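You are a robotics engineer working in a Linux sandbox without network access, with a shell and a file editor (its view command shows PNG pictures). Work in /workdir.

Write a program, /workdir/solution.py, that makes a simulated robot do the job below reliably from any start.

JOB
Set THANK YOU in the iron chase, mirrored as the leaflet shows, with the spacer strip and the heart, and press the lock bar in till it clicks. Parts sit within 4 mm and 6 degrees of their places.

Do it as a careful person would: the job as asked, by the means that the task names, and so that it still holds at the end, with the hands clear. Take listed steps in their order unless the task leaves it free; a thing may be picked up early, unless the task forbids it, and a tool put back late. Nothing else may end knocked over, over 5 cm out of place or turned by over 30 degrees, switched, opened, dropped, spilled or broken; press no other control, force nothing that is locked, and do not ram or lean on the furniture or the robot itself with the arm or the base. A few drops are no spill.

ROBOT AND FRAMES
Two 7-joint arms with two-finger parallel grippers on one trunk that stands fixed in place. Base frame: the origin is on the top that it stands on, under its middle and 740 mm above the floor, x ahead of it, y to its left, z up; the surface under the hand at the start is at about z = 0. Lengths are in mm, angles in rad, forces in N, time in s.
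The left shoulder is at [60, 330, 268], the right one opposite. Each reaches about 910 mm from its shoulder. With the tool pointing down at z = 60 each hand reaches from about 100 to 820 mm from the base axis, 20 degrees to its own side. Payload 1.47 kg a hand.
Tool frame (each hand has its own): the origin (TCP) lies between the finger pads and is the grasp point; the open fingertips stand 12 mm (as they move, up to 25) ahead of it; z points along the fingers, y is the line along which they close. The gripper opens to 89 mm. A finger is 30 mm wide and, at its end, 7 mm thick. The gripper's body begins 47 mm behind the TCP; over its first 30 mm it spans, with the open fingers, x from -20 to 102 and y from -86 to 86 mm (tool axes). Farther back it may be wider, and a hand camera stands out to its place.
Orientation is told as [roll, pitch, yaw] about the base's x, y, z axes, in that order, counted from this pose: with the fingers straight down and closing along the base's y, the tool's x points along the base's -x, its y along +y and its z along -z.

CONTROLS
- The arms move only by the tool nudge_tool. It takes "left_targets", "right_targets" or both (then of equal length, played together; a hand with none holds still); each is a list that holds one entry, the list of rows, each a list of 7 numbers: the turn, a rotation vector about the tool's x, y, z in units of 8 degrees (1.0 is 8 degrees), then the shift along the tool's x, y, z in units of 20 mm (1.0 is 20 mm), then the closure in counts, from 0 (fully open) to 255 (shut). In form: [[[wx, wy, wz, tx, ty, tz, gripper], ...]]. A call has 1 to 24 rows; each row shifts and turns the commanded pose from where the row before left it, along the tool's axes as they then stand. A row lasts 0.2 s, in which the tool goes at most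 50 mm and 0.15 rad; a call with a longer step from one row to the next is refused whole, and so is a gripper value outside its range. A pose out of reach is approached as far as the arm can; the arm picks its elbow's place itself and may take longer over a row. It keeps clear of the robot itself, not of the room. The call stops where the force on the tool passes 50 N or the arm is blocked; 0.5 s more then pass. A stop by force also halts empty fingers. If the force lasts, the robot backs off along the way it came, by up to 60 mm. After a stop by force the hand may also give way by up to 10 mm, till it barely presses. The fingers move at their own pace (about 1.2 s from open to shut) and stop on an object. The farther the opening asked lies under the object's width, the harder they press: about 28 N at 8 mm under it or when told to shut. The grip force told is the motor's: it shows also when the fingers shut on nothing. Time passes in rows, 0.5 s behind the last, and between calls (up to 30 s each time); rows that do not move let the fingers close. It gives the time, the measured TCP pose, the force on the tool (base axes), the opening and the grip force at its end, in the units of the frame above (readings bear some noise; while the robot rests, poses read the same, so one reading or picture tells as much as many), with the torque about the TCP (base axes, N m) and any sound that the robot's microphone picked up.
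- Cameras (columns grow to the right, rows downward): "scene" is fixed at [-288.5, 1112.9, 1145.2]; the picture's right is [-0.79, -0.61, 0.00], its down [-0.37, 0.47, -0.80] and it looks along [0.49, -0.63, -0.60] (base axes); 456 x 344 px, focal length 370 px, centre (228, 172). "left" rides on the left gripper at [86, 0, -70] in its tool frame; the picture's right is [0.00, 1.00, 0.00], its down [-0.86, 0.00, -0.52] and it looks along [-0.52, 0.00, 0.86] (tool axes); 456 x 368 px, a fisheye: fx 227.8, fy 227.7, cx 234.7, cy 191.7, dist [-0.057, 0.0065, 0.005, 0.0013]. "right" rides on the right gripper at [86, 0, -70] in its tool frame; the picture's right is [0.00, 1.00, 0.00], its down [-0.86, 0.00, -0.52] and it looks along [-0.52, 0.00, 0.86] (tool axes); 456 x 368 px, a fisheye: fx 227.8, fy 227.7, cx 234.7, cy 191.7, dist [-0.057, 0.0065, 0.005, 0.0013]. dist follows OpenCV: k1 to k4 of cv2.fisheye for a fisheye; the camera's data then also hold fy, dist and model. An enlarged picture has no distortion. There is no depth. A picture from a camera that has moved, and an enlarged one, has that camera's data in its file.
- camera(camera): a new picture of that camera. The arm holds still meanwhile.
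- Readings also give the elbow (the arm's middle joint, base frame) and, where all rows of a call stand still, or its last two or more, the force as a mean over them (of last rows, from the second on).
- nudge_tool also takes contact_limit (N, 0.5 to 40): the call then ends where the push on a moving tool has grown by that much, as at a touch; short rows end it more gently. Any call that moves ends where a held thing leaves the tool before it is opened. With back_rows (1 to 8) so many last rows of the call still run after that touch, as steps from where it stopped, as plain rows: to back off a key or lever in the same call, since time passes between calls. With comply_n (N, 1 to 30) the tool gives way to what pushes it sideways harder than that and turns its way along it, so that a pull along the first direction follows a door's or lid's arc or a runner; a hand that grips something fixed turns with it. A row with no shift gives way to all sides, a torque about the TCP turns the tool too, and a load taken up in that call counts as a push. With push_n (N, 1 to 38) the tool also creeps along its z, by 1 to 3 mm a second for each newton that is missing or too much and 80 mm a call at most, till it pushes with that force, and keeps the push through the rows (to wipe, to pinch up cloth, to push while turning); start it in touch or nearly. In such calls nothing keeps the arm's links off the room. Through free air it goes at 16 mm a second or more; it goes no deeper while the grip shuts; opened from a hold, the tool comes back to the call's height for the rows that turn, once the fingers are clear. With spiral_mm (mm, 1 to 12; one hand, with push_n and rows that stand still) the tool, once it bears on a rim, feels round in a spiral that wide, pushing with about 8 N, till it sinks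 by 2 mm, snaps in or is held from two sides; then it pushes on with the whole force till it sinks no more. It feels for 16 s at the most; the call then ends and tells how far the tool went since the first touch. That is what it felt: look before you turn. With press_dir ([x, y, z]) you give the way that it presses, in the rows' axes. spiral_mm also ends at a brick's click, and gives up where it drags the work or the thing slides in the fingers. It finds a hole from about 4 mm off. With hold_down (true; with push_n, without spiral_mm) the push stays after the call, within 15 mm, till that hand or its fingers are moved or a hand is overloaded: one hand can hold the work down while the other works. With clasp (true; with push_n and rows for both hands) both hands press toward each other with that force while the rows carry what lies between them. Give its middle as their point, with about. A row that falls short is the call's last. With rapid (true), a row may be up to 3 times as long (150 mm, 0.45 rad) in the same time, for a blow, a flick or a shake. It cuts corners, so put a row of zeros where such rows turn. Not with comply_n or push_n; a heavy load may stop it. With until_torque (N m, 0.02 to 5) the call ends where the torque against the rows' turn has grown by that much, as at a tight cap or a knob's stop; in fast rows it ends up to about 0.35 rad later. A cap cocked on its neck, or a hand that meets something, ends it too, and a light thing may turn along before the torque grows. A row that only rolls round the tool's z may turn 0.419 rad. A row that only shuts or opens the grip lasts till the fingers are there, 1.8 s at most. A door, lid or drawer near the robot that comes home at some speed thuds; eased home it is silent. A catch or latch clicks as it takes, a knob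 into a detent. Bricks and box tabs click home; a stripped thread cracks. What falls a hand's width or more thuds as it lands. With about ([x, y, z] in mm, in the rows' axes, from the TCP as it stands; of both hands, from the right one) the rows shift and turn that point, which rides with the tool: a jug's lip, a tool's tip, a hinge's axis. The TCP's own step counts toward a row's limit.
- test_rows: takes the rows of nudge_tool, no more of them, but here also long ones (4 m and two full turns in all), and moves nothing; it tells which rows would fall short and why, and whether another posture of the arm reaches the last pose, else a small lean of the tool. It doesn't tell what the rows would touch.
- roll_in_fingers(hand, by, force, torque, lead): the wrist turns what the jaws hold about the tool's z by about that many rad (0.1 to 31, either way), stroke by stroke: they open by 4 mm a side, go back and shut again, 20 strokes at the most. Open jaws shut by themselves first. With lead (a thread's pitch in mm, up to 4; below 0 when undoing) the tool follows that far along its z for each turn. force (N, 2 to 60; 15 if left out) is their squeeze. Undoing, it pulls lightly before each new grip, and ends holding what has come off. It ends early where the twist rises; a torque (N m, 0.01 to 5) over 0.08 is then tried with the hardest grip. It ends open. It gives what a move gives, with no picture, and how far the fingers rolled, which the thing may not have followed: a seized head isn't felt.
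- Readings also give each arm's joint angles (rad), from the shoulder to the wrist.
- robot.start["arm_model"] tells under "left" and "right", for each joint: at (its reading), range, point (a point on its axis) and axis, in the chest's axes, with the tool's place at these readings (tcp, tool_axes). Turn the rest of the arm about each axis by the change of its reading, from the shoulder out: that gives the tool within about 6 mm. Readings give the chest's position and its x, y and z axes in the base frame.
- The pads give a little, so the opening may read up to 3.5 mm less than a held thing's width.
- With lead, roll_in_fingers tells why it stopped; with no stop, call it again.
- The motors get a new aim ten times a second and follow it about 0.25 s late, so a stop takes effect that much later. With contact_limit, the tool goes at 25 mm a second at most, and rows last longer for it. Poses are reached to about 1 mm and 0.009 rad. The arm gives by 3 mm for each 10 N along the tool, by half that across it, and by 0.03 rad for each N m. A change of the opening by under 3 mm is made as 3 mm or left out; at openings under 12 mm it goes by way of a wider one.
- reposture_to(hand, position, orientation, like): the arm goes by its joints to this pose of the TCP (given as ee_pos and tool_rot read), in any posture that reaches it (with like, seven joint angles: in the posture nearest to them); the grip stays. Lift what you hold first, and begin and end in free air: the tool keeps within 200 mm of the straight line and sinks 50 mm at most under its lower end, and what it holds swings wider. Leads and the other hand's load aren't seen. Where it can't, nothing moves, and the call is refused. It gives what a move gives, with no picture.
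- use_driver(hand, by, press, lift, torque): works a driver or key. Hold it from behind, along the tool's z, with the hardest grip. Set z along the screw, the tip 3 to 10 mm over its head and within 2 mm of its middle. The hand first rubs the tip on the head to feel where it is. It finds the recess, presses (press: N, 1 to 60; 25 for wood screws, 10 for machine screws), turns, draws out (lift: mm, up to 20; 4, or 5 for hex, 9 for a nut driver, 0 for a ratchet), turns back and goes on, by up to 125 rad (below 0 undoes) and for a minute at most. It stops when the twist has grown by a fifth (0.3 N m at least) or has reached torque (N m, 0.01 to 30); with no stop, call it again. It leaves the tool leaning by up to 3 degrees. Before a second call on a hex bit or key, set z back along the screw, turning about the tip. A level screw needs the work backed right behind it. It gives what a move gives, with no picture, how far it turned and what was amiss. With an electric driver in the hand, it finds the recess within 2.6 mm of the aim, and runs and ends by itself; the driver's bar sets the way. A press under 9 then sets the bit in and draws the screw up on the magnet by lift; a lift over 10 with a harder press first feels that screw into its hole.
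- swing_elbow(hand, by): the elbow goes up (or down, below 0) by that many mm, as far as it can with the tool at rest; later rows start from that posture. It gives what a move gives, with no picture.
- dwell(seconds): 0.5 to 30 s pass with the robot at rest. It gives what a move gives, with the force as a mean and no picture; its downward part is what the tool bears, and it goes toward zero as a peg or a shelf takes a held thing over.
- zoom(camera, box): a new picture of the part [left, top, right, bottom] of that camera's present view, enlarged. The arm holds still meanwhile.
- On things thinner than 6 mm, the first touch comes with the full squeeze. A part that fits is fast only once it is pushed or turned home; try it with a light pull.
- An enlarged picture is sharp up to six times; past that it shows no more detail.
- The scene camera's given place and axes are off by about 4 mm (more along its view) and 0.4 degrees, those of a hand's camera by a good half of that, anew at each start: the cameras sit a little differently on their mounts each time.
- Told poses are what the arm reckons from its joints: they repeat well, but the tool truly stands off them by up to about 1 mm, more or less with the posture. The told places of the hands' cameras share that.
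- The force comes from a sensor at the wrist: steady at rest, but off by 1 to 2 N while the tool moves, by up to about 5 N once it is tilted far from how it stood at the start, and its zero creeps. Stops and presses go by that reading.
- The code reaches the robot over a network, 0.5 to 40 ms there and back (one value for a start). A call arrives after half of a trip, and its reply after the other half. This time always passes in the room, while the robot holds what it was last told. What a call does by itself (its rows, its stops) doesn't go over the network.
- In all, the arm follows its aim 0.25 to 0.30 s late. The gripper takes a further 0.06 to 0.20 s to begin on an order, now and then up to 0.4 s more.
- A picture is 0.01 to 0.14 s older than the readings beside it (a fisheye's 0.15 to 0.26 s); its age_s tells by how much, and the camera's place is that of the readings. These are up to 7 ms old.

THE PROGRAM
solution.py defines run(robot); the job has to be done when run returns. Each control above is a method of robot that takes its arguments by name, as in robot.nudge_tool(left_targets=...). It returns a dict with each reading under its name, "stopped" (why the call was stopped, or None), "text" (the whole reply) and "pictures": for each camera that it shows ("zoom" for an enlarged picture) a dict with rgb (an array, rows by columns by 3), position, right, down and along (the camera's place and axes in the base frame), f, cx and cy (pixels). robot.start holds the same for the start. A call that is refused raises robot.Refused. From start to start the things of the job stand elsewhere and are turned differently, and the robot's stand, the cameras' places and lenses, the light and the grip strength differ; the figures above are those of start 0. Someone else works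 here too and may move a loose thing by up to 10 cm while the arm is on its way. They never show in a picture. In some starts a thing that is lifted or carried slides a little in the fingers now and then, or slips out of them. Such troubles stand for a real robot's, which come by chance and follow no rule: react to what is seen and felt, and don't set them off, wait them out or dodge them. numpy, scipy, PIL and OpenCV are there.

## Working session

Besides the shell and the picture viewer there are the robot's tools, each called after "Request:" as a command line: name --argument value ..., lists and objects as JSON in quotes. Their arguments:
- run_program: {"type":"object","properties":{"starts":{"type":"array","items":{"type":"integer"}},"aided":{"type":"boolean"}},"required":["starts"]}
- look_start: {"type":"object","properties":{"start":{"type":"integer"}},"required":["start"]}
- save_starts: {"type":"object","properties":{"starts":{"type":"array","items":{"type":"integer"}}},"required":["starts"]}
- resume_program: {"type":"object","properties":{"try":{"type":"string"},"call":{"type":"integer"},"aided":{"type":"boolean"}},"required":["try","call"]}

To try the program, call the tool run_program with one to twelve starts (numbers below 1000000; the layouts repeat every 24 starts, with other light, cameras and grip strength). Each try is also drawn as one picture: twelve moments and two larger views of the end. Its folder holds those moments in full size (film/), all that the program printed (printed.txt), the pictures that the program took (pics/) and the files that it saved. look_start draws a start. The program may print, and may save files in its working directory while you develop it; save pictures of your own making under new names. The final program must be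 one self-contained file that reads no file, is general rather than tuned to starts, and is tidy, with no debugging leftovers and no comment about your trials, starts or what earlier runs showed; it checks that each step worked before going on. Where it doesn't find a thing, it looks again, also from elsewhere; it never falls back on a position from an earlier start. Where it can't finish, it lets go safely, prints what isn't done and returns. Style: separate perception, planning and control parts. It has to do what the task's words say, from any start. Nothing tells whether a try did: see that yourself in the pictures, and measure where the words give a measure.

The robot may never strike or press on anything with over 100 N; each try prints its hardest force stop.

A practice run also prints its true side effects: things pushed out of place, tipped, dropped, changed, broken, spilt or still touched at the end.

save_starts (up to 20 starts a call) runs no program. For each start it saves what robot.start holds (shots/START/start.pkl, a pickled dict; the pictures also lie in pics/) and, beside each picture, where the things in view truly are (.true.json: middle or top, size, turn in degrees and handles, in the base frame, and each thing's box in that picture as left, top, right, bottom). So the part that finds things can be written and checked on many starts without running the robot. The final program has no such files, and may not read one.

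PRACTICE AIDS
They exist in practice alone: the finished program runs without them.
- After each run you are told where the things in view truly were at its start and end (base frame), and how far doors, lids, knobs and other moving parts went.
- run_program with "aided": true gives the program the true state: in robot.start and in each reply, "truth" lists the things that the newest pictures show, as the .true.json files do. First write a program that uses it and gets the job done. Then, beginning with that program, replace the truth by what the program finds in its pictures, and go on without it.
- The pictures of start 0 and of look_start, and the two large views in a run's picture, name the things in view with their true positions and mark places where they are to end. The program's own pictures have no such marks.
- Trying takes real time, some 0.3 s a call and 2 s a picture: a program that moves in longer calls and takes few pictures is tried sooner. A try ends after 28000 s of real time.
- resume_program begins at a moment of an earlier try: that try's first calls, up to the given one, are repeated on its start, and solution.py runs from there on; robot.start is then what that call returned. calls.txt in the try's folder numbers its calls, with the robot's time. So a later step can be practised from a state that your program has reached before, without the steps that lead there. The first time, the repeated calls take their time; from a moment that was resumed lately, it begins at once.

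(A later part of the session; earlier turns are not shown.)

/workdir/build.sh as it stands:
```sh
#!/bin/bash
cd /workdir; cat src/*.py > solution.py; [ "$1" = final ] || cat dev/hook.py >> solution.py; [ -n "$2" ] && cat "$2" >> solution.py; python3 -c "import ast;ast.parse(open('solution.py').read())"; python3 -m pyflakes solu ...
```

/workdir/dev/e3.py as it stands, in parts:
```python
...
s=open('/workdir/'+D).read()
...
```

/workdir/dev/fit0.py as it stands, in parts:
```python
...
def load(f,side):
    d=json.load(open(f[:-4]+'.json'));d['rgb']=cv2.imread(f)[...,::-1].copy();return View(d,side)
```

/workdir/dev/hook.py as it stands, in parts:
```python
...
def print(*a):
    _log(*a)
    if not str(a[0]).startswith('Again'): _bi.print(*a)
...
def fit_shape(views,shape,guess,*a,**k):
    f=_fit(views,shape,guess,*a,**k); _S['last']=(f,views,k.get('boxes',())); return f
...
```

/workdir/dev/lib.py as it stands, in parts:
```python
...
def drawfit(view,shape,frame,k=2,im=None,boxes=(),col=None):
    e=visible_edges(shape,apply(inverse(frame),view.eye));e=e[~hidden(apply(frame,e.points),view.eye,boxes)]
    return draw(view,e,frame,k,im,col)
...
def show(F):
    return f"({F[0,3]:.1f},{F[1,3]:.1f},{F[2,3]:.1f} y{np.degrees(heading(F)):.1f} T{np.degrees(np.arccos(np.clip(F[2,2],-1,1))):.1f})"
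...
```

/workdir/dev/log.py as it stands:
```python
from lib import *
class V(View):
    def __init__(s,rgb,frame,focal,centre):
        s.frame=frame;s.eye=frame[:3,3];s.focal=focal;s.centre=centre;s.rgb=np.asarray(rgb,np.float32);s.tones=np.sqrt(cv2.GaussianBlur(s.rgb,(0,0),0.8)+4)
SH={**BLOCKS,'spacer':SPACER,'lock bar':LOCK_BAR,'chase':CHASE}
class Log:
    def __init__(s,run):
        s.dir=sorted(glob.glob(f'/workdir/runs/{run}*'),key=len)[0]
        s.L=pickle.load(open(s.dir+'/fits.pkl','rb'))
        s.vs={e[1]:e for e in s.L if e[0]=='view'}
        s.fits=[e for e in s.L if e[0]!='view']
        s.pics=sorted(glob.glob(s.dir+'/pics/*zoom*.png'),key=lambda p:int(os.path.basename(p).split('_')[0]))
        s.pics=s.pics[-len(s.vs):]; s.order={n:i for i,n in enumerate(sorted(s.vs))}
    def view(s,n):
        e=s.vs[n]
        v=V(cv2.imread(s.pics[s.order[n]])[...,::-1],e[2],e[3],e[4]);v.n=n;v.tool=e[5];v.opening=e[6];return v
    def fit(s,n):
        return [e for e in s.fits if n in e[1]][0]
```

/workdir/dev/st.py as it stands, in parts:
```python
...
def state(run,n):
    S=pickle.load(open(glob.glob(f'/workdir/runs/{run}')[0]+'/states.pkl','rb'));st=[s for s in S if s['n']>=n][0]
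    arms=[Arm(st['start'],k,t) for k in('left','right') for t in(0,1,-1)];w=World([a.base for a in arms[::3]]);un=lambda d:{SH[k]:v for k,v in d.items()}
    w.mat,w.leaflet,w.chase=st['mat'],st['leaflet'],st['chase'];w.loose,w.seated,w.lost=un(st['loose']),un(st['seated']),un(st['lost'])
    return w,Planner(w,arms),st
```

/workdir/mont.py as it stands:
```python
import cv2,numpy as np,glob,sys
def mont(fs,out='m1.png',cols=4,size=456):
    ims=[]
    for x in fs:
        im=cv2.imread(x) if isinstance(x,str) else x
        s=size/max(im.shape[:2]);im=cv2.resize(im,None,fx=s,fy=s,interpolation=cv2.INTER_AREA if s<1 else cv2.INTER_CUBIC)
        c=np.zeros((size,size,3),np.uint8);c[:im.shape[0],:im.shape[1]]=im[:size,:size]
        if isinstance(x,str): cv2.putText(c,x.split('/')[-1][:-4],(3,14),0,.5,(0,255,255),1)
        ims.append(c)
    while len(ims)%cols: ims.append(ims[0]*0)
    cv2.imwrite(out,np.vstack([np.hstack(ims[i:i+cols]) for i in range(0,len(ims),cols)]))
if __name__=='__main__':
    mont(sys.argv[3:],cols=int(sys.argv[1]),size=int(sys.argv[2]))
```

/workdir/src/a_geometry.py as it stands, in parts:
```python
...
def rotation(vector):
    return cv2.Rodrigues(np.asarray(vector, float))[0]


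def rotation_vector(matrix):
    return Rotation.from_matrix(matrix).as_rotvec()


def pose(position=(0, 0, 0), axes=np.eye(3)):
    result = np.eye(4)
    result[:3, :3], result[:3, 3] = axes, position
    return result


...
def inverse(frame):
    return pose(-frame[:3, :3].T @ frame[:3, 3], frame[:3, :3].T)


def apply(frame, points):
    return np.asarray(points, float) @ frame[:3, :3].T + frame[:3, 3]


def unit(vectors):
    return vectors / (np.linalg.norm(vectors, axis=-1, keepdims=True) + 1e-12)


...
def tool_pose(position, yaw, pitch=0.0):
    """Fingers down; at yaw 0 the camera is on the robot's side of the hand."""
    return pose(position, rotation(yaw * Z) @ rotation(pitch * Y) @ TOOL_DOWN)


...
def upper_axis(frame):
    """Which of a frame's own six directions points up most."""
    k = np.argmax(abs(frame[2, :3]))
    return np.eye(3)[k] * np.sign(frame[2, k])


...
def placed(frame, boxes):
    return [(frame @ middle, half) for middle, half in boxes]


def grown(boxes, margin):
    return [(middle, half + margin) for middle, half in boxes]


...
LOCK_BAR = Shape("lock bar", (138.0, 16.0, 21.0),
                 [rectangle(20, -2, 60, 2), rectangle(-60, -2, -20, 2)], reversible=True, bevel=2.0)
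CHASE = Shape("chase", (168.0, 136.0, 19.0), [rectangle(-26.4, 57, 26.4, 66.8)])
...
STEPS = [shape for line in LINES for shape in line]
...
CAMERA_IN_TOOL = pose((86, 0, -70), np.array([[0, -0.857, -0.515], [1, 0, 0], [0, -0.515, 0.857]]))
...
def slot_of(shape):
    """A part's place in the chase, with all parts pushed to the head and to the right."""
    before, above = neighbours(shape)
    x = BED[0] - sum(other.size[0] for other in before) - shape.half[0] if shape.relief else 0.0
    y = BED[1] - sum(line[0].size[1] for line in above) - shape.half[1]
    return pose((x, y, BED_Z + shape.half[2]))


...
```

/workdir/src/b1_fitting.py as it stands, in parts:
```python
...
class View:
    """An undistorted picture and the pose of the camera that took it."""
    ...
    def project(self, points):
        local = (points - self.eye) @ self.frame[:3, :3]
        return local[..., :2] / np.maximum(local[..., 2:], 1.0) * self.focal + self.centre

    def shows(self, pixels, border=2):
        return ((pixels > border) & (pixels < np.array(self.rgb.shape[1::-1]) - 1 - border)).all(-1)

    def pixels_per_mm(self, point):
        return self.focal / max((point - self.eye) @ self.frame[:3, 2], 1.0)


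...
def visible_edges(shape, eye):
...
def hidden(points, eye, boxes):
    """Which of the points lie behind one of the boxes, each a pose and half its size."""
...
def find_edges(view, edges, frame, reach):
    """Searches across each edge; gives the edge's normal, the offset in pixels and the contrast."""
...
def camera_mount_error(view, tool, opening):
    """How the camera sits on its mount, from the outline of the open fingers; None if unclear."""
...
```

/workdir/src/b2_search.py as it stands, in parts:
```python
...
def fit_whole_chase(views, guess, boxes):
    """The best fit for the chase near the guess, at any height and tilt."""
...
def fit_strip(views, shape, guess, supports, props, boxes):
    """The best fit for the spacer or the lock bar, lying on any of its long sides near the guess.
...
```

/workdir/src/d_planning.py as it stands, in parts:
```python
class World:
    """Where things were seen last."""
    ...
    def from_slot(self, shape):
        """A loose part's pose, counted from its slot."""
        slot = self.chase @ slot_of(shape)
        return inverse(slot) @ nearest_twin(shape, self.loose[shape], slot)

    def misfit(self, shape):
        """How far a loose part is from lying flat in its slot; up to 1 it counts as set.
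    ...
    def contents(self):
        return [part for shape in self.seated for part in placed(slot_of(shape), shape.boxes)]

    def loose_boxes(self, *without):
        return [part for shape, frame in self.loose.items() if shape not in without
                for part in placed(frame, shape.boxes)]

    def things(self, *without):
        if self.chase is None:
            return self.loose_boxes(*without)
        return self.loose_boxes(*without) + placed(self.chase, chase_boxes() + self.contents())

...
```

View /workdir/m1.png

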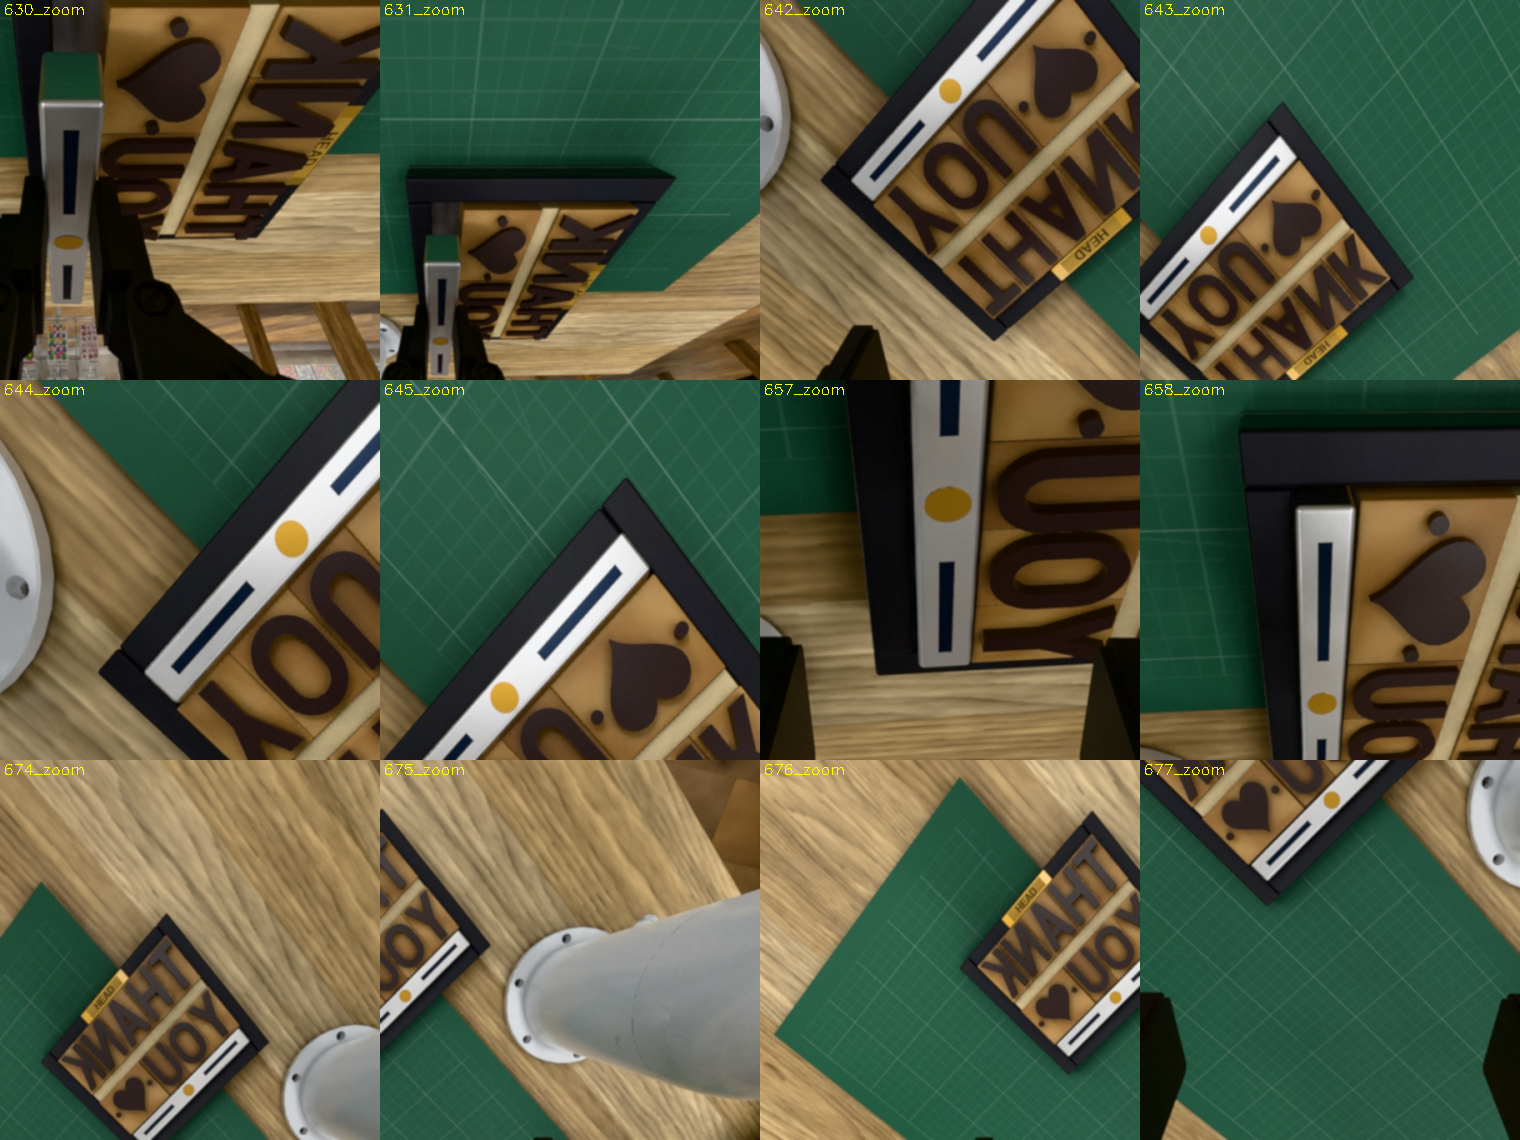

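View /workdir/m2.png

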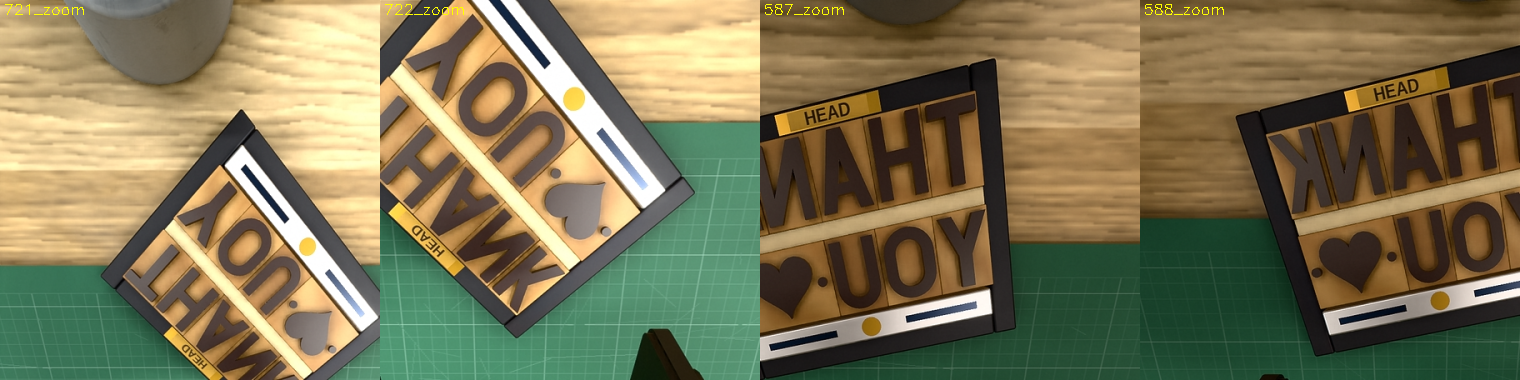

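```bash
cd /workdir && cat dev/lib.py | head -40; cat dev/ed.py; head -c 700 runs/050_start205/pics/644_zoom.json; echo; sed -n 1,22p runs/050_start205/calls.txt | tr '\n' ';'; ls runs/050_start205/pics | grep png | sort -n | head -24 | tr '\n' ' '
```

```text
import glob,pickle,sys,time,os,json
sys.path.insert(0,'/workdir')
from mont import mont
for f in sorted(glob.glob('/workdir/src/*.py')): exec(compile(open(f).read(),f,'exec'))
np.set_printoptions(precision=2,suppress=True,linewidth=170)
def short(n):
    n=n.replace('letter ','').replace(' block','').replace('iron ','').replace(' strip','')
    return n.upper() if len(n)==1 else n
def draw(view,edges,frame,k=2,im=None,col=None):
    if im is None: im=cv2.resize(view.rgb.astype(np.uint8)[...,::-1].copy(),None,fx=k,fy=k,interpolation=cv2.INTER_CUBIC)
    if len(edges.points):
      for u,p in zip(view.project(apply(frame,edges.points)),edges.changes.any(1)): cv2.circle(im,tuple(np.round((u+.5)*k-.5).astype(int).tolist()),max(1,k//2),col or((0,255,255) if p else (255,0,255)),-1)
    return im
def drawfit(view,shape,frame,k=2,im=None,boxes=(),col=None):
    e=visible_edges(shape,apply(inverse(frame),view.eye));e=e[~hidden(apply(frame,e.points),view.eye,boxes)]
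    return draw(view,e,frame,k,im,col)
def truepose(t,shape):
    c=np.array(t['centre'])-[0,0,shape.relief/2]
    return pose(c,rotation(np.radians(t['yaw'])*Z))
def show(F):
    return f"({F[0,3]:.1f},{F[1,3]:.1f},{F[2,3]:.1f} y{np.degrees(heading(F)):.1f} T{np.degrees(np.arccos(np.clip(F[2,2],-1,1))):.1f})"
def survey_logs():
    out={}
    for f in sorted(glob.glob('/workdir/runs/0[01][09]_start*/log.pkl')):
        s=int(f.split('start')[1].split('/')[0]);L,T=pickle.load(open(f,'rb'))
        me={st['side']:camera_mount_error(View(st['fingers']),st['tool'],st['opening']) for st in L if 'fingers' in st}
        out[s]=([[View(t,me[st['side']]) for t in st['tiles']] for st in L],{short(k):v for k,v in T.items()})
    return out
def bgr(a): return np.clip(a,0,255).astype(np.uint8)[...,::-1].copy()
def sub(p,a,b,new):
    p='/workdir/'+p;s=open(p).read(); assert s.count(a)==1,(p,a,s.count(a)); i=s.index(a); j=s.index(b,i+1) if b else len(s)
    open(p,'w').write(s[:i]+new+s[j:])
def rep(p,a,b):
    p='/workdir/'+p;s=open(p).read(); assert s.count(a)==1,(p,a,s.count(a)); open(p,'w').write(s.replace(a,b))
A,B1,B2,C,D,E,F=['src/'+n+'.py' for n in('a_geometry','b1_fitting','b2_search','c_kinematics','d_planning','e_control','f_job')];H='dev/hook.py'
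{"position": [170.9, -493.6, 217.5], "right": [0.7084, -0.7058, -0.0039], "down": [-0.6755, -0.6796, 0.2864], "along": [-0.2048, -0.2003, -0.9581], "f": 621.9, "cx": 458.8, "cy": 508.8, "age_s": 0.223}
1 0.0 s test_rows;2 5.4 s nudge_tool;3 5.4 s test_rows;4 10.7 s nudge_tool;5 12.7 s nudge_tool;6 12.7 s zoom;7 12.7 s zoom;8 12.7 s zoom;9 12.7 s zoom;10 12.7 s zoom;11 25.2 s test_rows;12 28.9 s nudge_tool;13 28.9 s zoom;14 28.9 s zoom;15 28.9 s zoom;16 29.0 s zoom;17 37.7 s test_rows;18 41.3 s nudge_tool;19 41.3 s test_rows;20 46.6 s nudge_tool;21 47.6 s nudge_tool;22 47.6 s zoom;000_left.png 000_right.png 000_scene.png 008_zoom.png 009_zoom.png 010_zoom.png 011_zoom.png 012_zoom.png 016_zoom.png 017_zoom.png 018_zoom.png 019_zoom.png 027_zoom.png 028_zoom.png 029_zoom.png 030_zoom.png 031_zoom.png 035_zoom.png 036_zoom.png 037_zoom.png 038_zoom.png 044_zoom.png 045_zoom.png 051_zoom.png 
```

```bash
cd /workdir && cat > dev/t50.py <<'E'
import sys; sys.path.insert(0,'/workdir/dev')
from lib import *
R='/workdir/runs/050_start205/pics/'
def pic(n):
    d=json.load(open(R+f'{n:03d}_zoom.json')); d['rgb']=cv2.imread(R+f'{n:03d}_zoom.png')[...,::-1].copy(); return d
# right camera's mount error: tool pose at the lookout
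look=tool_pose((400,-165,470),np.pi,0.12)@pose(-CAMERA_IN_TOOL[:3,3])
v=View(pic(27)); look[:3,3]+=v.eye-apply(look,CAMERA_IN_TOOL[:3,3])
me=camera_mount_error(v,look,88.8); 
if __name__=='__main__':
  print('mount',me[:3,3],np.degrees(rotation_vector(me[:3,:3])))
  true=pose((172.3,-492,17.5),rotation(np.radians(179)*Z))
  w=World([np.array([60,330.]),np.array([60,-330.])]); w.chase=true; w.mat=(pose((310,-200,4)),np.array([150,500,4.]))
  w.seated={s:np.zeros(2) for s in STEPS[:-1]}
  vs=[View(pic(n),me) for n in (642,643)]
  f=fit_whole_chase(vs,true,grown(placed(true,w.contents()),1.5)); print('chase',round(f.score,2),show(f.frame)); w.chase=f.frame
  ims=[drawfit(v,CHASE,f.frame,1,boxes=grown(placed(true,w.contents()),1.5)) for v in vs]
  for ns in ((644,645),(657,658)):
    vs=[View(pic(n),me) for n in ns]
    guess=w.chase@pose(0.4*np.array([0,-3.5,0]))@slot_of(LOCK_BAR); oth=w.things(LOCK_BAR)
    f=fit_strip(vs,LOCK_BAR,guess,w.supports,oth,oth); w.loose={LOCK_BAR:f.frame}
    print(ns,round(f.score,2),f.count,show(f.frame),w.from_slot(LOCK_BAR)[:3,3],upper_axis(f.frame),round(w.misfit(LOCK_BAR),2)); w.loose={}
    ims+=[drawfit(v,LOCK_BAR,f.frame,1,boxes=oth) for v in vs]
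  mont(ims,cols=3,size=460)
E
python3 dev/t50.py
```

```text
mount [-2.03  0.74 -3.25] [ 0.1  -0.07  0.1 ]
chase 0.55 (171.3,-492.2,15.4 y178.9 T0.6)
(644, 645) 0.84 206 (173.1,-445.1,20.4 y178.8 T0.5) [-0.97 -1.27 -0.09] [0. 0. 1.] 0.13
(657, 658) 0.85 89 (191.8,-443.3,32.3 y178.7 T170.7) [-19.67  -3.52  11.6 ] [-0. -0. -1.] 13.61
```

View /workdir/m1.png

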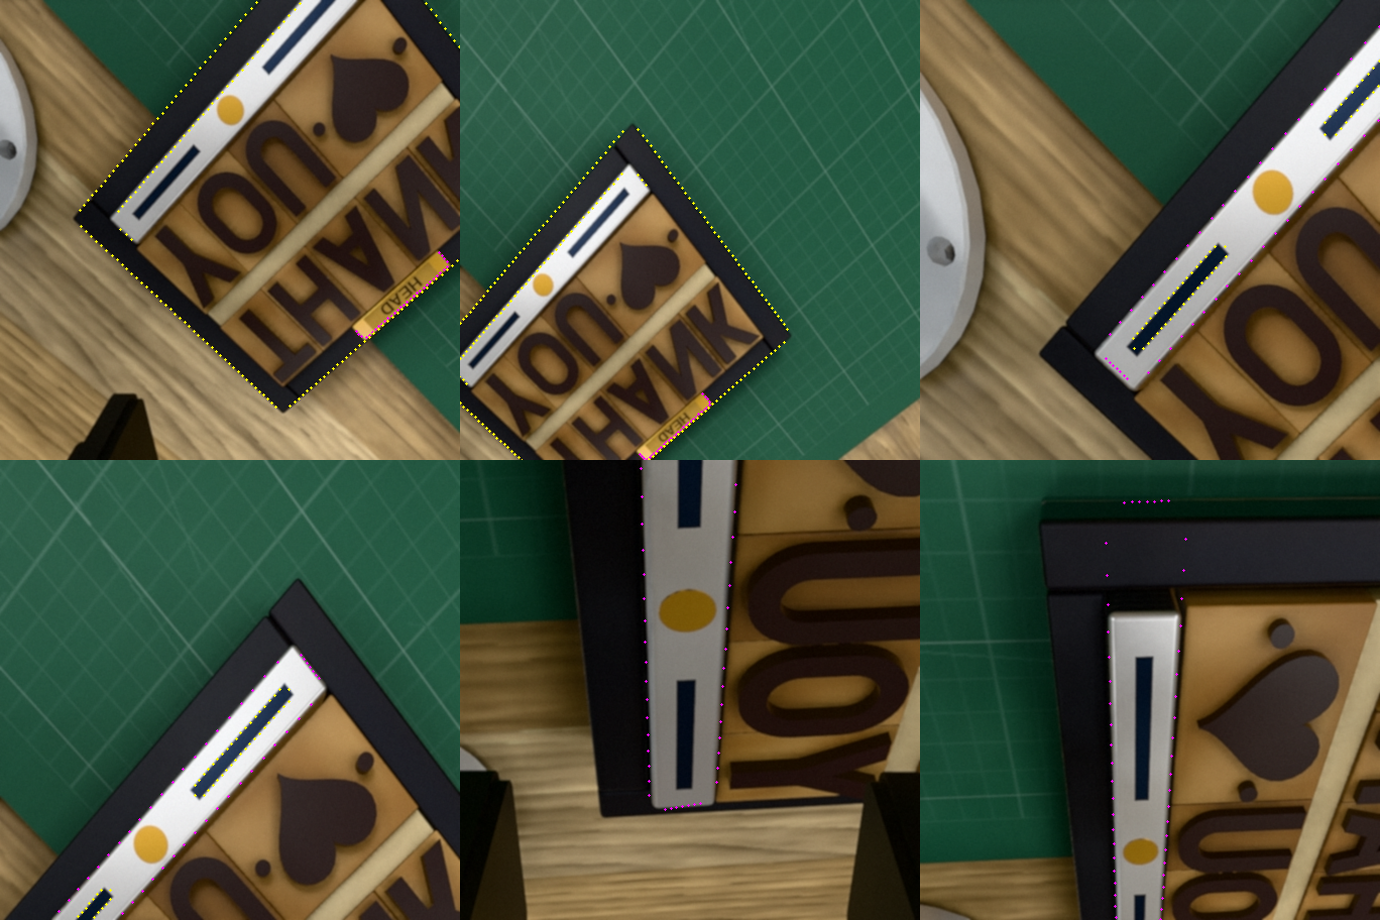

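```bash
cd /workdir && cat > dev/t51.py <<'E'
import sys; sys.path.insert(0,'/workdir/dev')
from t50 import *
import lib
true=pose((172.3,-492,17.5),rotation(np.radians(179)*Z))
w=World([np.array([60,330.]),np.array([60,-330.])]); w.chase=true; w.mat=(pose((310,-200,4)),np.array([150,500,4.]))
w.seated={s:np.zeros(2) for s in STEPS[:-1]}
vs=[View(pic(n),me) for n in (642,643)]
bx=grown(placed(true,w.contents())+placed(true@slot_of(LOCK_BAR),LOCK_BAR.boxes),1.5)
for g in (true,pose(-3*Z)@true,pose(3*Z)@true):
  f=fit_whole_chase(vs,g,bx); print('chase',round(f.score,2),f.count,show(f.frame))
base=f.frame
for ns in ((644,645),(657,658)):
  vs=[View(pic(n),me) for n in ns]
  for dz in (-6,-4,-2,0,2):
    w.chase=base.copy(); w.chase[:3,3]+=dz*unit(vs[0].eye-base[:3,3]) if ns[0]==644 else dz*Z
    guess=w.chase@pose(0.4*np.array([0,-3.5,0]))@slot_of(LOCK_BAR); oth=w.things(LOCK_BAR)
    f=fit_strip(vs,LOCK_BAR,guess,w.supports,oth,oth); w.loose={LOCK_BAR:f.frame}
    g=fit_shape(vs,LOCK_BAR,guess,boxes=oth,slack=(6,6,6,.1,.1,.1))
    print(ns,dz,'%.2f %d ev%.0f'%(f.score,f.count,f.evidence),show(f.frame),'misfit',round(w.misfit(LOCK_BAR),2),'| free %.2f %d ev%.0f'%(g.score,g.count,g.evidence),show(g.frame)); w.loose={}
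E
python3 dev/t51.py
```

```text
chase 0.7 323 (171.3,-492.2,15.4 y178.9 T0.6)
chase 0.7 323 (171.3,-492.2,15.4 y178.9 T0.7)
chase 0.7 323 (171.3,-492.2,15.4 y178.9 T0.7)
(644, 645) -6 0.80 209 ev63 (175.2,-443.7,14.6 y179.0 T0.7) misfit 0.3 | free 0.85 208 ev72 (171.3,-444.5,17.9 y179.8 T3.1)
(644, 645) -4 0.84 207 ev71 (174.5,-444.2,16.5 y178.9 T0.6) misfit 0.23 | free 0.85 208 ev72 (171.5,-444.8,18.6 y179.7 T2.8)
(644, 645) -2 0.85 206 ev73 (173.7,-444.7,18.5 y178.8 T0.8) misfit 0.17 | free 0.89 204 ev80 (172.6,-446.4,22.9 y179.2 T3.9)
(644, 645) 0 0.84 206 ev71 (173.1,-445.1,20.4 y178.8 T0.5) misfit 0.13 | free 0.89 204 ev80 (172.6,-446.4,22.9 y179.2 T4.0)
(644, 645) 2 0.84 205 ev70 (172.3,-445.6,22.5 y178.8 T0.5) misfit 0.08 | free 0.89 204 ev80 (172.6,-446.4,22.9 y179.2 T4.0)
(657, 658) -6 0.85 91 ev32 (186.4,-444.8,27.8 y179.0 T179.1) misfit 14.22 | free 0.58 218 ev19 (169.3,-447.6,14.1 y178.9 T7.5)
(657, 658) -4 0.76 65 ev17 (167.6,-445.8,14.0 y178.8 T89.9) misfit 7.14 | free 0.67 217 ev36 (173.9,-445.5,22.3 y179.6 T2.7)
(657, 658) -2 0.62 219 ev27 (171.2,-446.0,18.5 y179.2 T0.8) misfit 0.09 | free 0.67 215 ev37 (174.0,-445.5,22.4 y179.6 T2.7)
(657, 658) 0 0.84 89 ev30 (191.8,-443.3,32.3 y178.7 T170.7) misfit 13.61 | free 0.78 209 ev59 (173.8,-445.1,25.4 y179.2 T0.8)
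(657, 658) 2 0.86 88 ev32 (192.3,-442.7,33.9 y178.7 T168.1) misfit 13.38 | free 0.78 207 ev59 (173.8,-445.1,25.5 y179.2 T0.8)
```

```bash
cd /workdir && ./build.sh dev
```

```text
2776 solution.py
```

Request:
run_program --starts '[205,208]' --aided true

```text
start 205: the program ran to its end; ended at 837 s after 560 calls; force stops 0; side effects: none; picture: runs/051_start205/film.png
truly, at the start (base frame, mm): iron chase middle [173.0, -492.0, 18.0], turned 179.0 degrees; letter t block middle [160.0, 93.0, 20.0], turned -146.0 degrees; letter h block middle [355.0, -410.0, 20.0], turned -100.0 degrees; letter a block middle [147.0, 219.0, 18.0], turned 101.0 degrees; letter n block middle [249.0, -377.0, 20.0], turned -101.0 degrees; letter k block middle [166.0, -28.0, 20.0], turned -65.0 degrees; letter y block middle [216.0, 235.0, 20.0], turned 66.0 degrees; letter o block middle [418.0, 191.0, 20.0], turned 176.0 degrees; letter u block middle [159.0, -321.0, 20.0], turned 152.0 degrees; heart block middle [366.0, -502.0, 20.0], turned 94.0 degrees; spacer strip middle [359.0, -80.0, 17.0], turned 154.0 degrees; lock bar middle [309.0, 48.0, 16.0], turned 85.0 degrees; receipt printer plug middle [770.0, -370.0, 186.0], turned 90.0 degrees; outlet box middle [770.0, -370.0, 172.0], turned 90.0 degrees; butterfly seal box middle [822.0, -242.0, 192.0], turned -92.0 degrees; butterfly seal box middle [822.0, -239.0, 180.0], turned -89.0 degrees
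truly, at the end (base frame, mm): iron chase middle [172.0, -492.0, 18.0], turned 179.0 degrees; letter t block middle [114.0, -525.0, 24.0], turned 179.0 degrees; letter h block middle [142.0, -526.0, 24.0], turned -1.0 degrees; letter a block middle [171.0, -526.0, 24.0], turned 179.0 degrees; letter n block middle [200.0, -527.0, 24.0], turned 179.0 degrees; letter k block middle [228.0, -527.0, 24.0], turned 179.0 degrees; letter y block middle [116.0, -474.0, 24.0], turned 179.0 degrees; letter o block middle [146.0, -475.0, 24.0], turned -1.0 degrees; letter u block middle [175.0, -475.0, 24.0], turned 179.0 degrees; heart block middle [216.0, -476.0, 24.0], turned 179.0 degrees; spacer strip middle [171.0, -501.0, 21.0], turned 179.0 degrees; lock bar middle [173.0, -445.0, 23.0], turned 179.0 degrees
THANK YOU is set and locked.

start 208: the program ran to its end; ended at 950 s after 631 calls; force stops 0; side effects: none; picture: runs/051_start208/film.png
truly, at the start (base frame, mm): iron chase middle [183.0, 62.0, 18.0], turned -137.0 degrees; letter t block middle [448.0, 116.0, 20.0], turned -168.0 degrees; letter h block middle [402.0, -337.0, 20.0], turned 3.0 degrees; letter a block middle [261.0, 331.0, 20.0], turned 95.0 degrees; letter n block middle [145.0, -114.0, 17.0], turned -64.0 degrees; letter k block middle [422.0, 359.0, 20.0], turned -62.0 degrees; letter y block middle [151.0, 260.0, 17.0], turned 7.0 degrees; letter o block middle [233.0, 490.0, 20.0], turned 73.0 degrees; letter u block middle [32.0, -112.0, 12.0], turned 108.0 degrees; heart block middle [483.0, -235.0, 16.0], turned 63.0 degrees; spacer strip middle [408.0, 237.0, 17.0], turned -116.0 degrees; lock bar middle [421.0, 464.0, 16.0], turned -127.0 degrees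; letter l block middle [310.0, 410.0, 20.0], turned -100.0 degrees; wood type leaflet middle [584.0, 240.0, 133.0], turned -90.0 degrees; green work mat middle [310.0, 50.0, 4.0], turned -90.0 degrees; receipt printer plug middle [770.0, -120.0, 186.0], turned 90.0 degrees
truly, at the end (base frame, mm): iron chase middle [183.0, 62.0, 18.0], turned -137.0 degrees; letter t block middle [164.0, -2.0, 24.0], turned -137.0 degrees; letter h block middle [184.0, 17.0, 24.0], turned 43.0 degrees; letter a block middle [206.0, 37.0, 24.0], turned -137.0 degrees; letter k block middle [248.0, 76.0, 24.0], turned -137.0 degrees; letter y block middle [130.0, 36.0, 24.0], turned -137.0 degrees; letter o block middle [152.0, 56.0, 24.0], turned 43.0 degrees; letter u block middle [173.0, 76.0, 24.0], turned -137.0 degrees; heart block middle [203.0, 103.0, 24.0], turned -137.0 degrees; spacer strip middle [188.0, 55.0, 21.0], turned 43.0 degrees; lock bar middle [151.0, 97.0, 23.0], turned -137.0 degrees
THANK YOU is set and locked.
```

```bash
cd /workdir; grep -E 'lock bar|chase above' runs/051_start205/log.txt | grep -vE 'STATE|plan' | tail -9 | cut -c1-170; echo; grep -E 'Again|TEST|plan U|PICK U|plan N|PICK N' runs/051_start208/log.txt | cut -c1-175 | sed 's/hand would fall short: row [0-9, ]*//' | head -40
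```

```text
#500 767s PICK lock bar right open 30.0 tuck 0 grasp [-19.3   0.   28.8] [-0.96  0.   -0.3 ] goal False
#510 783s held lock bar 0.86 [2.30 -0.32 -0.41 r[ 0.2 -0.3  0. ]] w15.5
#517 791s release lock bar [-0.48 -0.64 12.91 r[-0.1  0.  -0.2]] F [-0.1  0.2 -1.5]
#525 802s chase above 0.84 (170.9,-492.4,17.0 y178.9 T0.7) true(172,-492,18.0 y179 T0) [0.71 0.36 0.16 r[-0.4  0.  -0.1]]
#527 802s measure lock bar True 0.83 (172.1,-445.3,21.8 y178.4 T0.6) true(173,-445,24.0 y179 T0) vs guess [-0.32 0.70 -0.05 r[ 0.  -0.1 -0.5]]
#527 802s SEATED lock bar misfit 0.12 [-0.32 -1.24 -0.05 r[ 0.  -0.1 -0.5]]
#545 831s chase above 0.84 (171.0,-492.1,17.0 y178.9 T0.7) true(172,-492,18.0 y179 T0) [1.33 -0.18 0.16 r[-0.  -0.   0.1]]
#558 831s measure lock bar True 0.85 (171.8,-445.1,21.8 y178.3 T0.6) true(173,-445,23.0 y179 T0) vs guess [0.04 0.48 -0.03 r[ 0.  -0.1 -0.6]]
#558 831s SEATED lock bar misfit 0.12 [0.04 -1.17 -0.03 r[ 0.  -0.1 -0.6]]

#51 90s Again: the fingers missed the T.
#168 271s  plan N left 0 1.9 False
#176 292s  plan N left 0 5.6 False
#181 300s PICK N left open 56.0 tuck 0 grasp [-12.    0.   25.2] [-1.  0.  0.] goal False
#299 478s   TEST left (row 8: the arm would meet the robot's body; short by 28.0 mm and 0.035 rad; another posture of 
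#300 478s   TEST left (row 15: the arm would meet the robot's body; short by 19.0 mm and 0.279 rad; another posture of the arm re
#300 478s Again: the arm does not get there.
#308 495s   TEST left (row 13: joint 5, 7 at its end (1 is at the shoulder); short by 12.0 mm and 0.017 rad; another posture of the a
#392 630s  plan U left 0 7.8 (375.0,0.0,18.0 y0.0 T0.0)
#394 633s   TEST left (row 13: the arm would meet the robot's body; short by 26.0 mm and 0.279 rad; another posture of th
#394 633s Again: the arm does not get there.
#394 633s  plan U right 0 8.5 (375.0,0.0,18.0 y45.0 T0.0)
#399 644s   TEST right (row 13: the arm would meet the robot's body; short by 37.0 mm and 0.035 rad; another posture of the arm reaches the last 
#399 644s Again: the arm does not get there.
#399 644s  plan U left 0 9.4 (350.0,-125.0,18.0 y90.0 T0.0)
#404 654s   TEST left (row 8: the arm would meet the robot's body; short by 13.0 mm and 0.244 rad; another posture 
#405 654s PICK U left open 41.5 tuck 0 grasp [  0.  -29.7  20.5] [0.   0.76 0.64] goal (350.0,-125.0,18.0 y90.0 T0.0)
#411 661s   TEST left (row 6: the arm would meet the robot's body; short by 13.0 mm and 0.244 rad; another posture of
#413 663s Again: the U slipped out.
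#430 668s  plan U left 0 1.0 False
#432 684s   TEST left (row 8: the arm would meet the other arm; short by 7.0 mm and 0.052 rad; another posture 
#432 684s Again: the arm does not get there.
#432 684s  plan U right 0 3.6 False
#441 702s PICK U right open 56.0 tuck 0 grasp [ 4.8  0.  25.9] [ 0.96  0.   -0.3 ] goal False
```

```bash
cd /workdir && cat dev/st.py; python3 - <<'E'
import sys; sys.path.insert(0,'dev')
import pickle
S=pickle.load(open('runs/051_start205/fits.pkl','rb'))
print(type(S),len(S)); x=S[-1]; print(type(x), x.keys() if hasattr(x,'keys') else [type(y) for y in x])
E
cat dev/mv.py | head -30
```

```text
from lib import *
SH={**BLOCKS,'spacer':SPACER,'lock bar':LOCK_BAR,'chase':CHASE}
def state(run,n):
    S=pickle.load(open(glob.glob(f'/workdir/runs/{run}')[0]+'/states.pkl','rb'));st=[s for s in S if s['n']>=n][0]
    arms=[Arm(st['start'],k,t) for k in('left','right') for t in(0,1,-1)];w=World([a.base for a in arms[::3]]);un=lambda d:{SH[k]:v for k,v in d.items()}
    w.mat,w.leaflet,w.chase=st['mat'],st['leaflet'],st['chase'];w.loose,w.seated,w.lost=un(st['loose']),un(st['seated']),un(st['lost'])
    return w,Planner(w,arms),st
<class 'list'> 230
<class 'tuple'> [<class 'str'>, <class 'list'>, <class 'str'>, <class 'numpy.ndarray'>, <class 'numpy.float64'>, <class 'numpy.ndarray'>, <class 'list'>]
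from log import *
ims=[]
a=sys.argv[1:]
for run,n in zip(a[::2],map(int,a[1::2])):
    L=Log(run);e=L.fit(n);v=L.view(n);im=drawfit(v,SH[e[2]],e[3],k=2,boxes=e[6]);cv2.putText(im,f'{run} {n} {e[2]} {e[4]:.2f}',(5,40),0,1.2,(0,0,255),3);ims.append(im)
mont(ims,'/workdir/m1.png',min(3,len(ims)),520)
```

```bash
cd /workdir && cat > dev/t52.py <<'E'
import sys; sys.path.insert(0,'/workdir/dev')
from t50 import pic
from st import *
w,pl,st=state('051_start205',517)
print([k for k in st]); me=st['mount']['right'] if 'mount' in st else [v for k,v in st.items() if 'mount' in k or k=='me'][0]['right']
print(me[:3,3],np.degrees(rotation_vector(me[:3,:3])),{s.name:f[:3,3].round() for s,f in w.loose.items()})
w.seated={s:np.zeros(2) for s in STEPS[:-1]}
c0=w.chase.copy()
rng=np.random.default_rng(0)
for k in range(10):
  w.chase=c0@pose(rng.normal(0,1,3)*(k>0),rotation(rng.normal(0,.006,3)*(k>0)))
  w.loose[LOCK_BAR]=w.chase@slot_of(LOCK_BAR)
  vs=[View(pic(n),me) for n in (642,643)]
  f=fit_whole_chase(vs,w.chase,grown(w.loose_boxes(),1.5)+grown(placed(w.chase,w.contents()),1.5)); w.chase=f.frame
  vs=[View(pic(n),me) for n in (644,645)]
  guess=w.chase@pose(0.4*np.array([0,-3.5-rng.uniform(0,2),0]))@slot_of(LOCK_BAR); oth=w.things(LOCK_BAR)
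  g=fit_strip(vs,LOCK_BAR,guess,w.supports,oth,oth); w.loose[LOCK_BAR]=g.frame
  print('chase %.2f'%f.score,show(f.frame),'bar %.2f %d'%(g.score,g.count),show(g.frame),round(w.misfit(LOCK_BAR),2))
E
python3 dev/t52.py
```

```text
['call', 'n', 'mat', 'leaflet', 'chase', 'loose', 'seated', 'lost', 'glimpsed', 'active', 'hands', 'truth', 'start']Traceback (most recent call last):
  File "/workdir/dev/t52.py", line 5, in <module>
    print([k for k in st]); me=st['mount']['right'] if 'mount' in st else [v for k,v in st.items() if 'mount' in k or k=='me'][0]['right']
                                                                          ~~~~~~~~~~~~~~~~~~~~~~~~~~~~~~~~~~~~~~~~~~~~~~~~~~~~^^^
IndexError: list index out of range
```

```bash
cd /workdir && grep -n "hands" dev/hook.py | cut -c1-260; python3 - <<'E'
import sys; sys.path.insert(0,'dev')
from st import *
w,pl,st=state('051_start205',517); h=st['hands']['right']
print(type(h), {k:np.shape(v) for k,v in h.items()} if hasattr(h,'items') else [np.shape(x) for x in h])
E
```

```text
106:        hands={k:(h.aim,h.closure,job.cameras[k].mount_error) for k,h in job.hands.items()},truth=_S['truth'],
108:    if all(h.part is None for h in job.hands.values()):
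127:            w.glimpsed={_NAMES[k] for k in RESUME['glimpsed']}; s.active=s.hands[RESUME['active']]
128:            for k,h in s.hands.items(): h.aim,h.closure,s.cameras[k].mount_error=RESUME['hands'][k]
<class 'tuple'> [(4, 4), (), (4, 4)]
```

```bash
cd /workdir && sed -i "s/^print(\[k for k in st\]); me=.*/me=st['hands']['right'][2]/" dev/t52.py && python3 dev/t52.py
```

```text
[-2.34  0.25 -4.16] [ 0.06 -0.08  0.03] {'E': array([214.,  23.,  18.]), 'L': array([301., 162.,  18.])}
chase 0.91 (176.4,-486.6,2.9 y178.3 T2.9) bar 0.89 205 (172.6,-445.7,23.6 y179.2 T4.0) 2.59
chase 0.68 (166.6,-485.8,2.0 y179.9 T3.0) bar 0.89 208 (172.7,-445.7,23.6 y179.3 T4.2) 2.85
chase 0.77 (176.3,-486.6,3.0 y178.3 T3.0) bar 0.89 206 (172.5,-445.7,23.6 y179.1 T3.9) 2.58
chase 0.70 (166.7,-486.4,2.9 y179.6 T2.0) bar 0.90 60 (165.0,-441.4,4.1 y179.2 T88.2) 7.14
chase 0.69 (171.7,-491.9,17.4 y178.9 T1.1) bar 0.83 205 (172.5,-444.8,22.4 y178.7 T1.1) 0.13
chase 0.88 (176.3,-486.6,3.0 y178.3 T3.0) bar 0.89 205 (172.6,-445.7,23.6 y179.2 T4.0) 2.59
chase 0.63 (171.3,-491.5,16.1 y178.9 T0.8) bar 0.84 206 (173.2,-444.4,21.1 y178.9 T0.6) 0.12
chase 0.62 (171.7,-492.0,17.5 y178.8 T1.2) bar 0.83 206 (172.5,-444.8,22.5 y178.7 T1.1) 0.13
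chase 0.66 (171.3,-491.5,16.1 y178.9 T0.8) bar 0.84 206 (173.2,-444.4,21.1 y178.9 T0.6) 0.12
chase 0.73 (171.6,-491.6,16.6 y179.0 T0.6) bar 0.85 206 (173.2,-444.6,21.2 y178.9 T0.6) 0.12
```

```bash
cd /workdir && cat > dev/t53.py <<'E'
import sys; sys.path.insert(0,'/workdir/dev')
from t50 import pic
from st import *
w,pl,st=state('051_start205',517); me=st['hands']['right'][2]
w.seated={s:np.zeros(2) for s in STEPS[:-1]}
w.loose[LOCK_BAR]=w.chase@slot_of(LOCK_BAR)
vs=[View(pic(n),me) for n in (642,643)]
bx=grown(w.loose_boxes(),1.5)+grown(placed(w.chase,w.contents()),1.5)
a=fit_whole_chase(vs,w.chase,bx); b=fit_shape(vs,CHASE,w.chase,boxes=bx,slack=(5,5,4,.05,.05,.1))
for f in (a,b): print('%.2f %d ev %.0f'%(f.score,f.count,f.evidence),show(f.frame))
ims=[drawfit(v,CHASE,f.frame,1,boxes=bx) for f in (a,b) for v in vs]
for v in vs:
    e=visible_edges(CHASE,apply(inverse(b.frame),v.eye)); p=apply(b.frame,e.points); e=e[v.shows(v.project(p))&~hidden(p,v.eye,bx)]
    sc=v.pixels_per_mm(b.frame[:3,3]); _,off,con=find_edges(v,e,b.frame,max(1.5*sc,4))
    print('px/mm %.1f'%sc,'contrast',np.percentile(con,[10,30,50,70]),'|off| px',np.percentile(abs(off),[30,50,70,90]))
mont(ims,cols=4,size=400)
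E
python3 dev/t53.py; grep -n "fit_whole_chase\|refit_chase" dev/*.py | cut -c1-60 | head
```

```text
0.91 145 ev 60 (176.4,-486.6,2.9 y178.3 T2.9)
0.70 321 ev 63 (171.4,-491.5,16.1 y178.9 T0.7)
px/mm 2.1 contrast [0.27 2.59 4.36 5.14] |off| px [0.14 0.4  1.3  3.65]
px/mm 1.6 contrast [0.3  0.74 1.81 3.17] |off| px [0.16 0.45 1.41 2.81]
dev/final_050.py:756:def fit_whole_chase(views, guess, boxes
dev/final_050.py:767:def refit_chase(views, guess, boxes):
dev/final_050.py:1185:        fit = (fit_whole_chase if from
dev/hook.py:48:_refit=refit_chase
dev/hook.py:49:def refit_chase(views,guess,boxes):
dev/t32.py:4:    e=L.fit(n);v=[L.view(k) for k in e[1]];f=re
dev/t32.py:5:    g=fit_whole_chase(v,e[5],list(e[6]));print(
dev/t50.py:16:  f=fit_whole_chase(vs,true,grown(placed(true,
dev/t51.py:10:  f=fit_whole_chase(vs,g,bx); print('chase',ro
dev/t52.py:14:  f=fit_whole_chase(vs,w.chase,grown(w.loose_b
```

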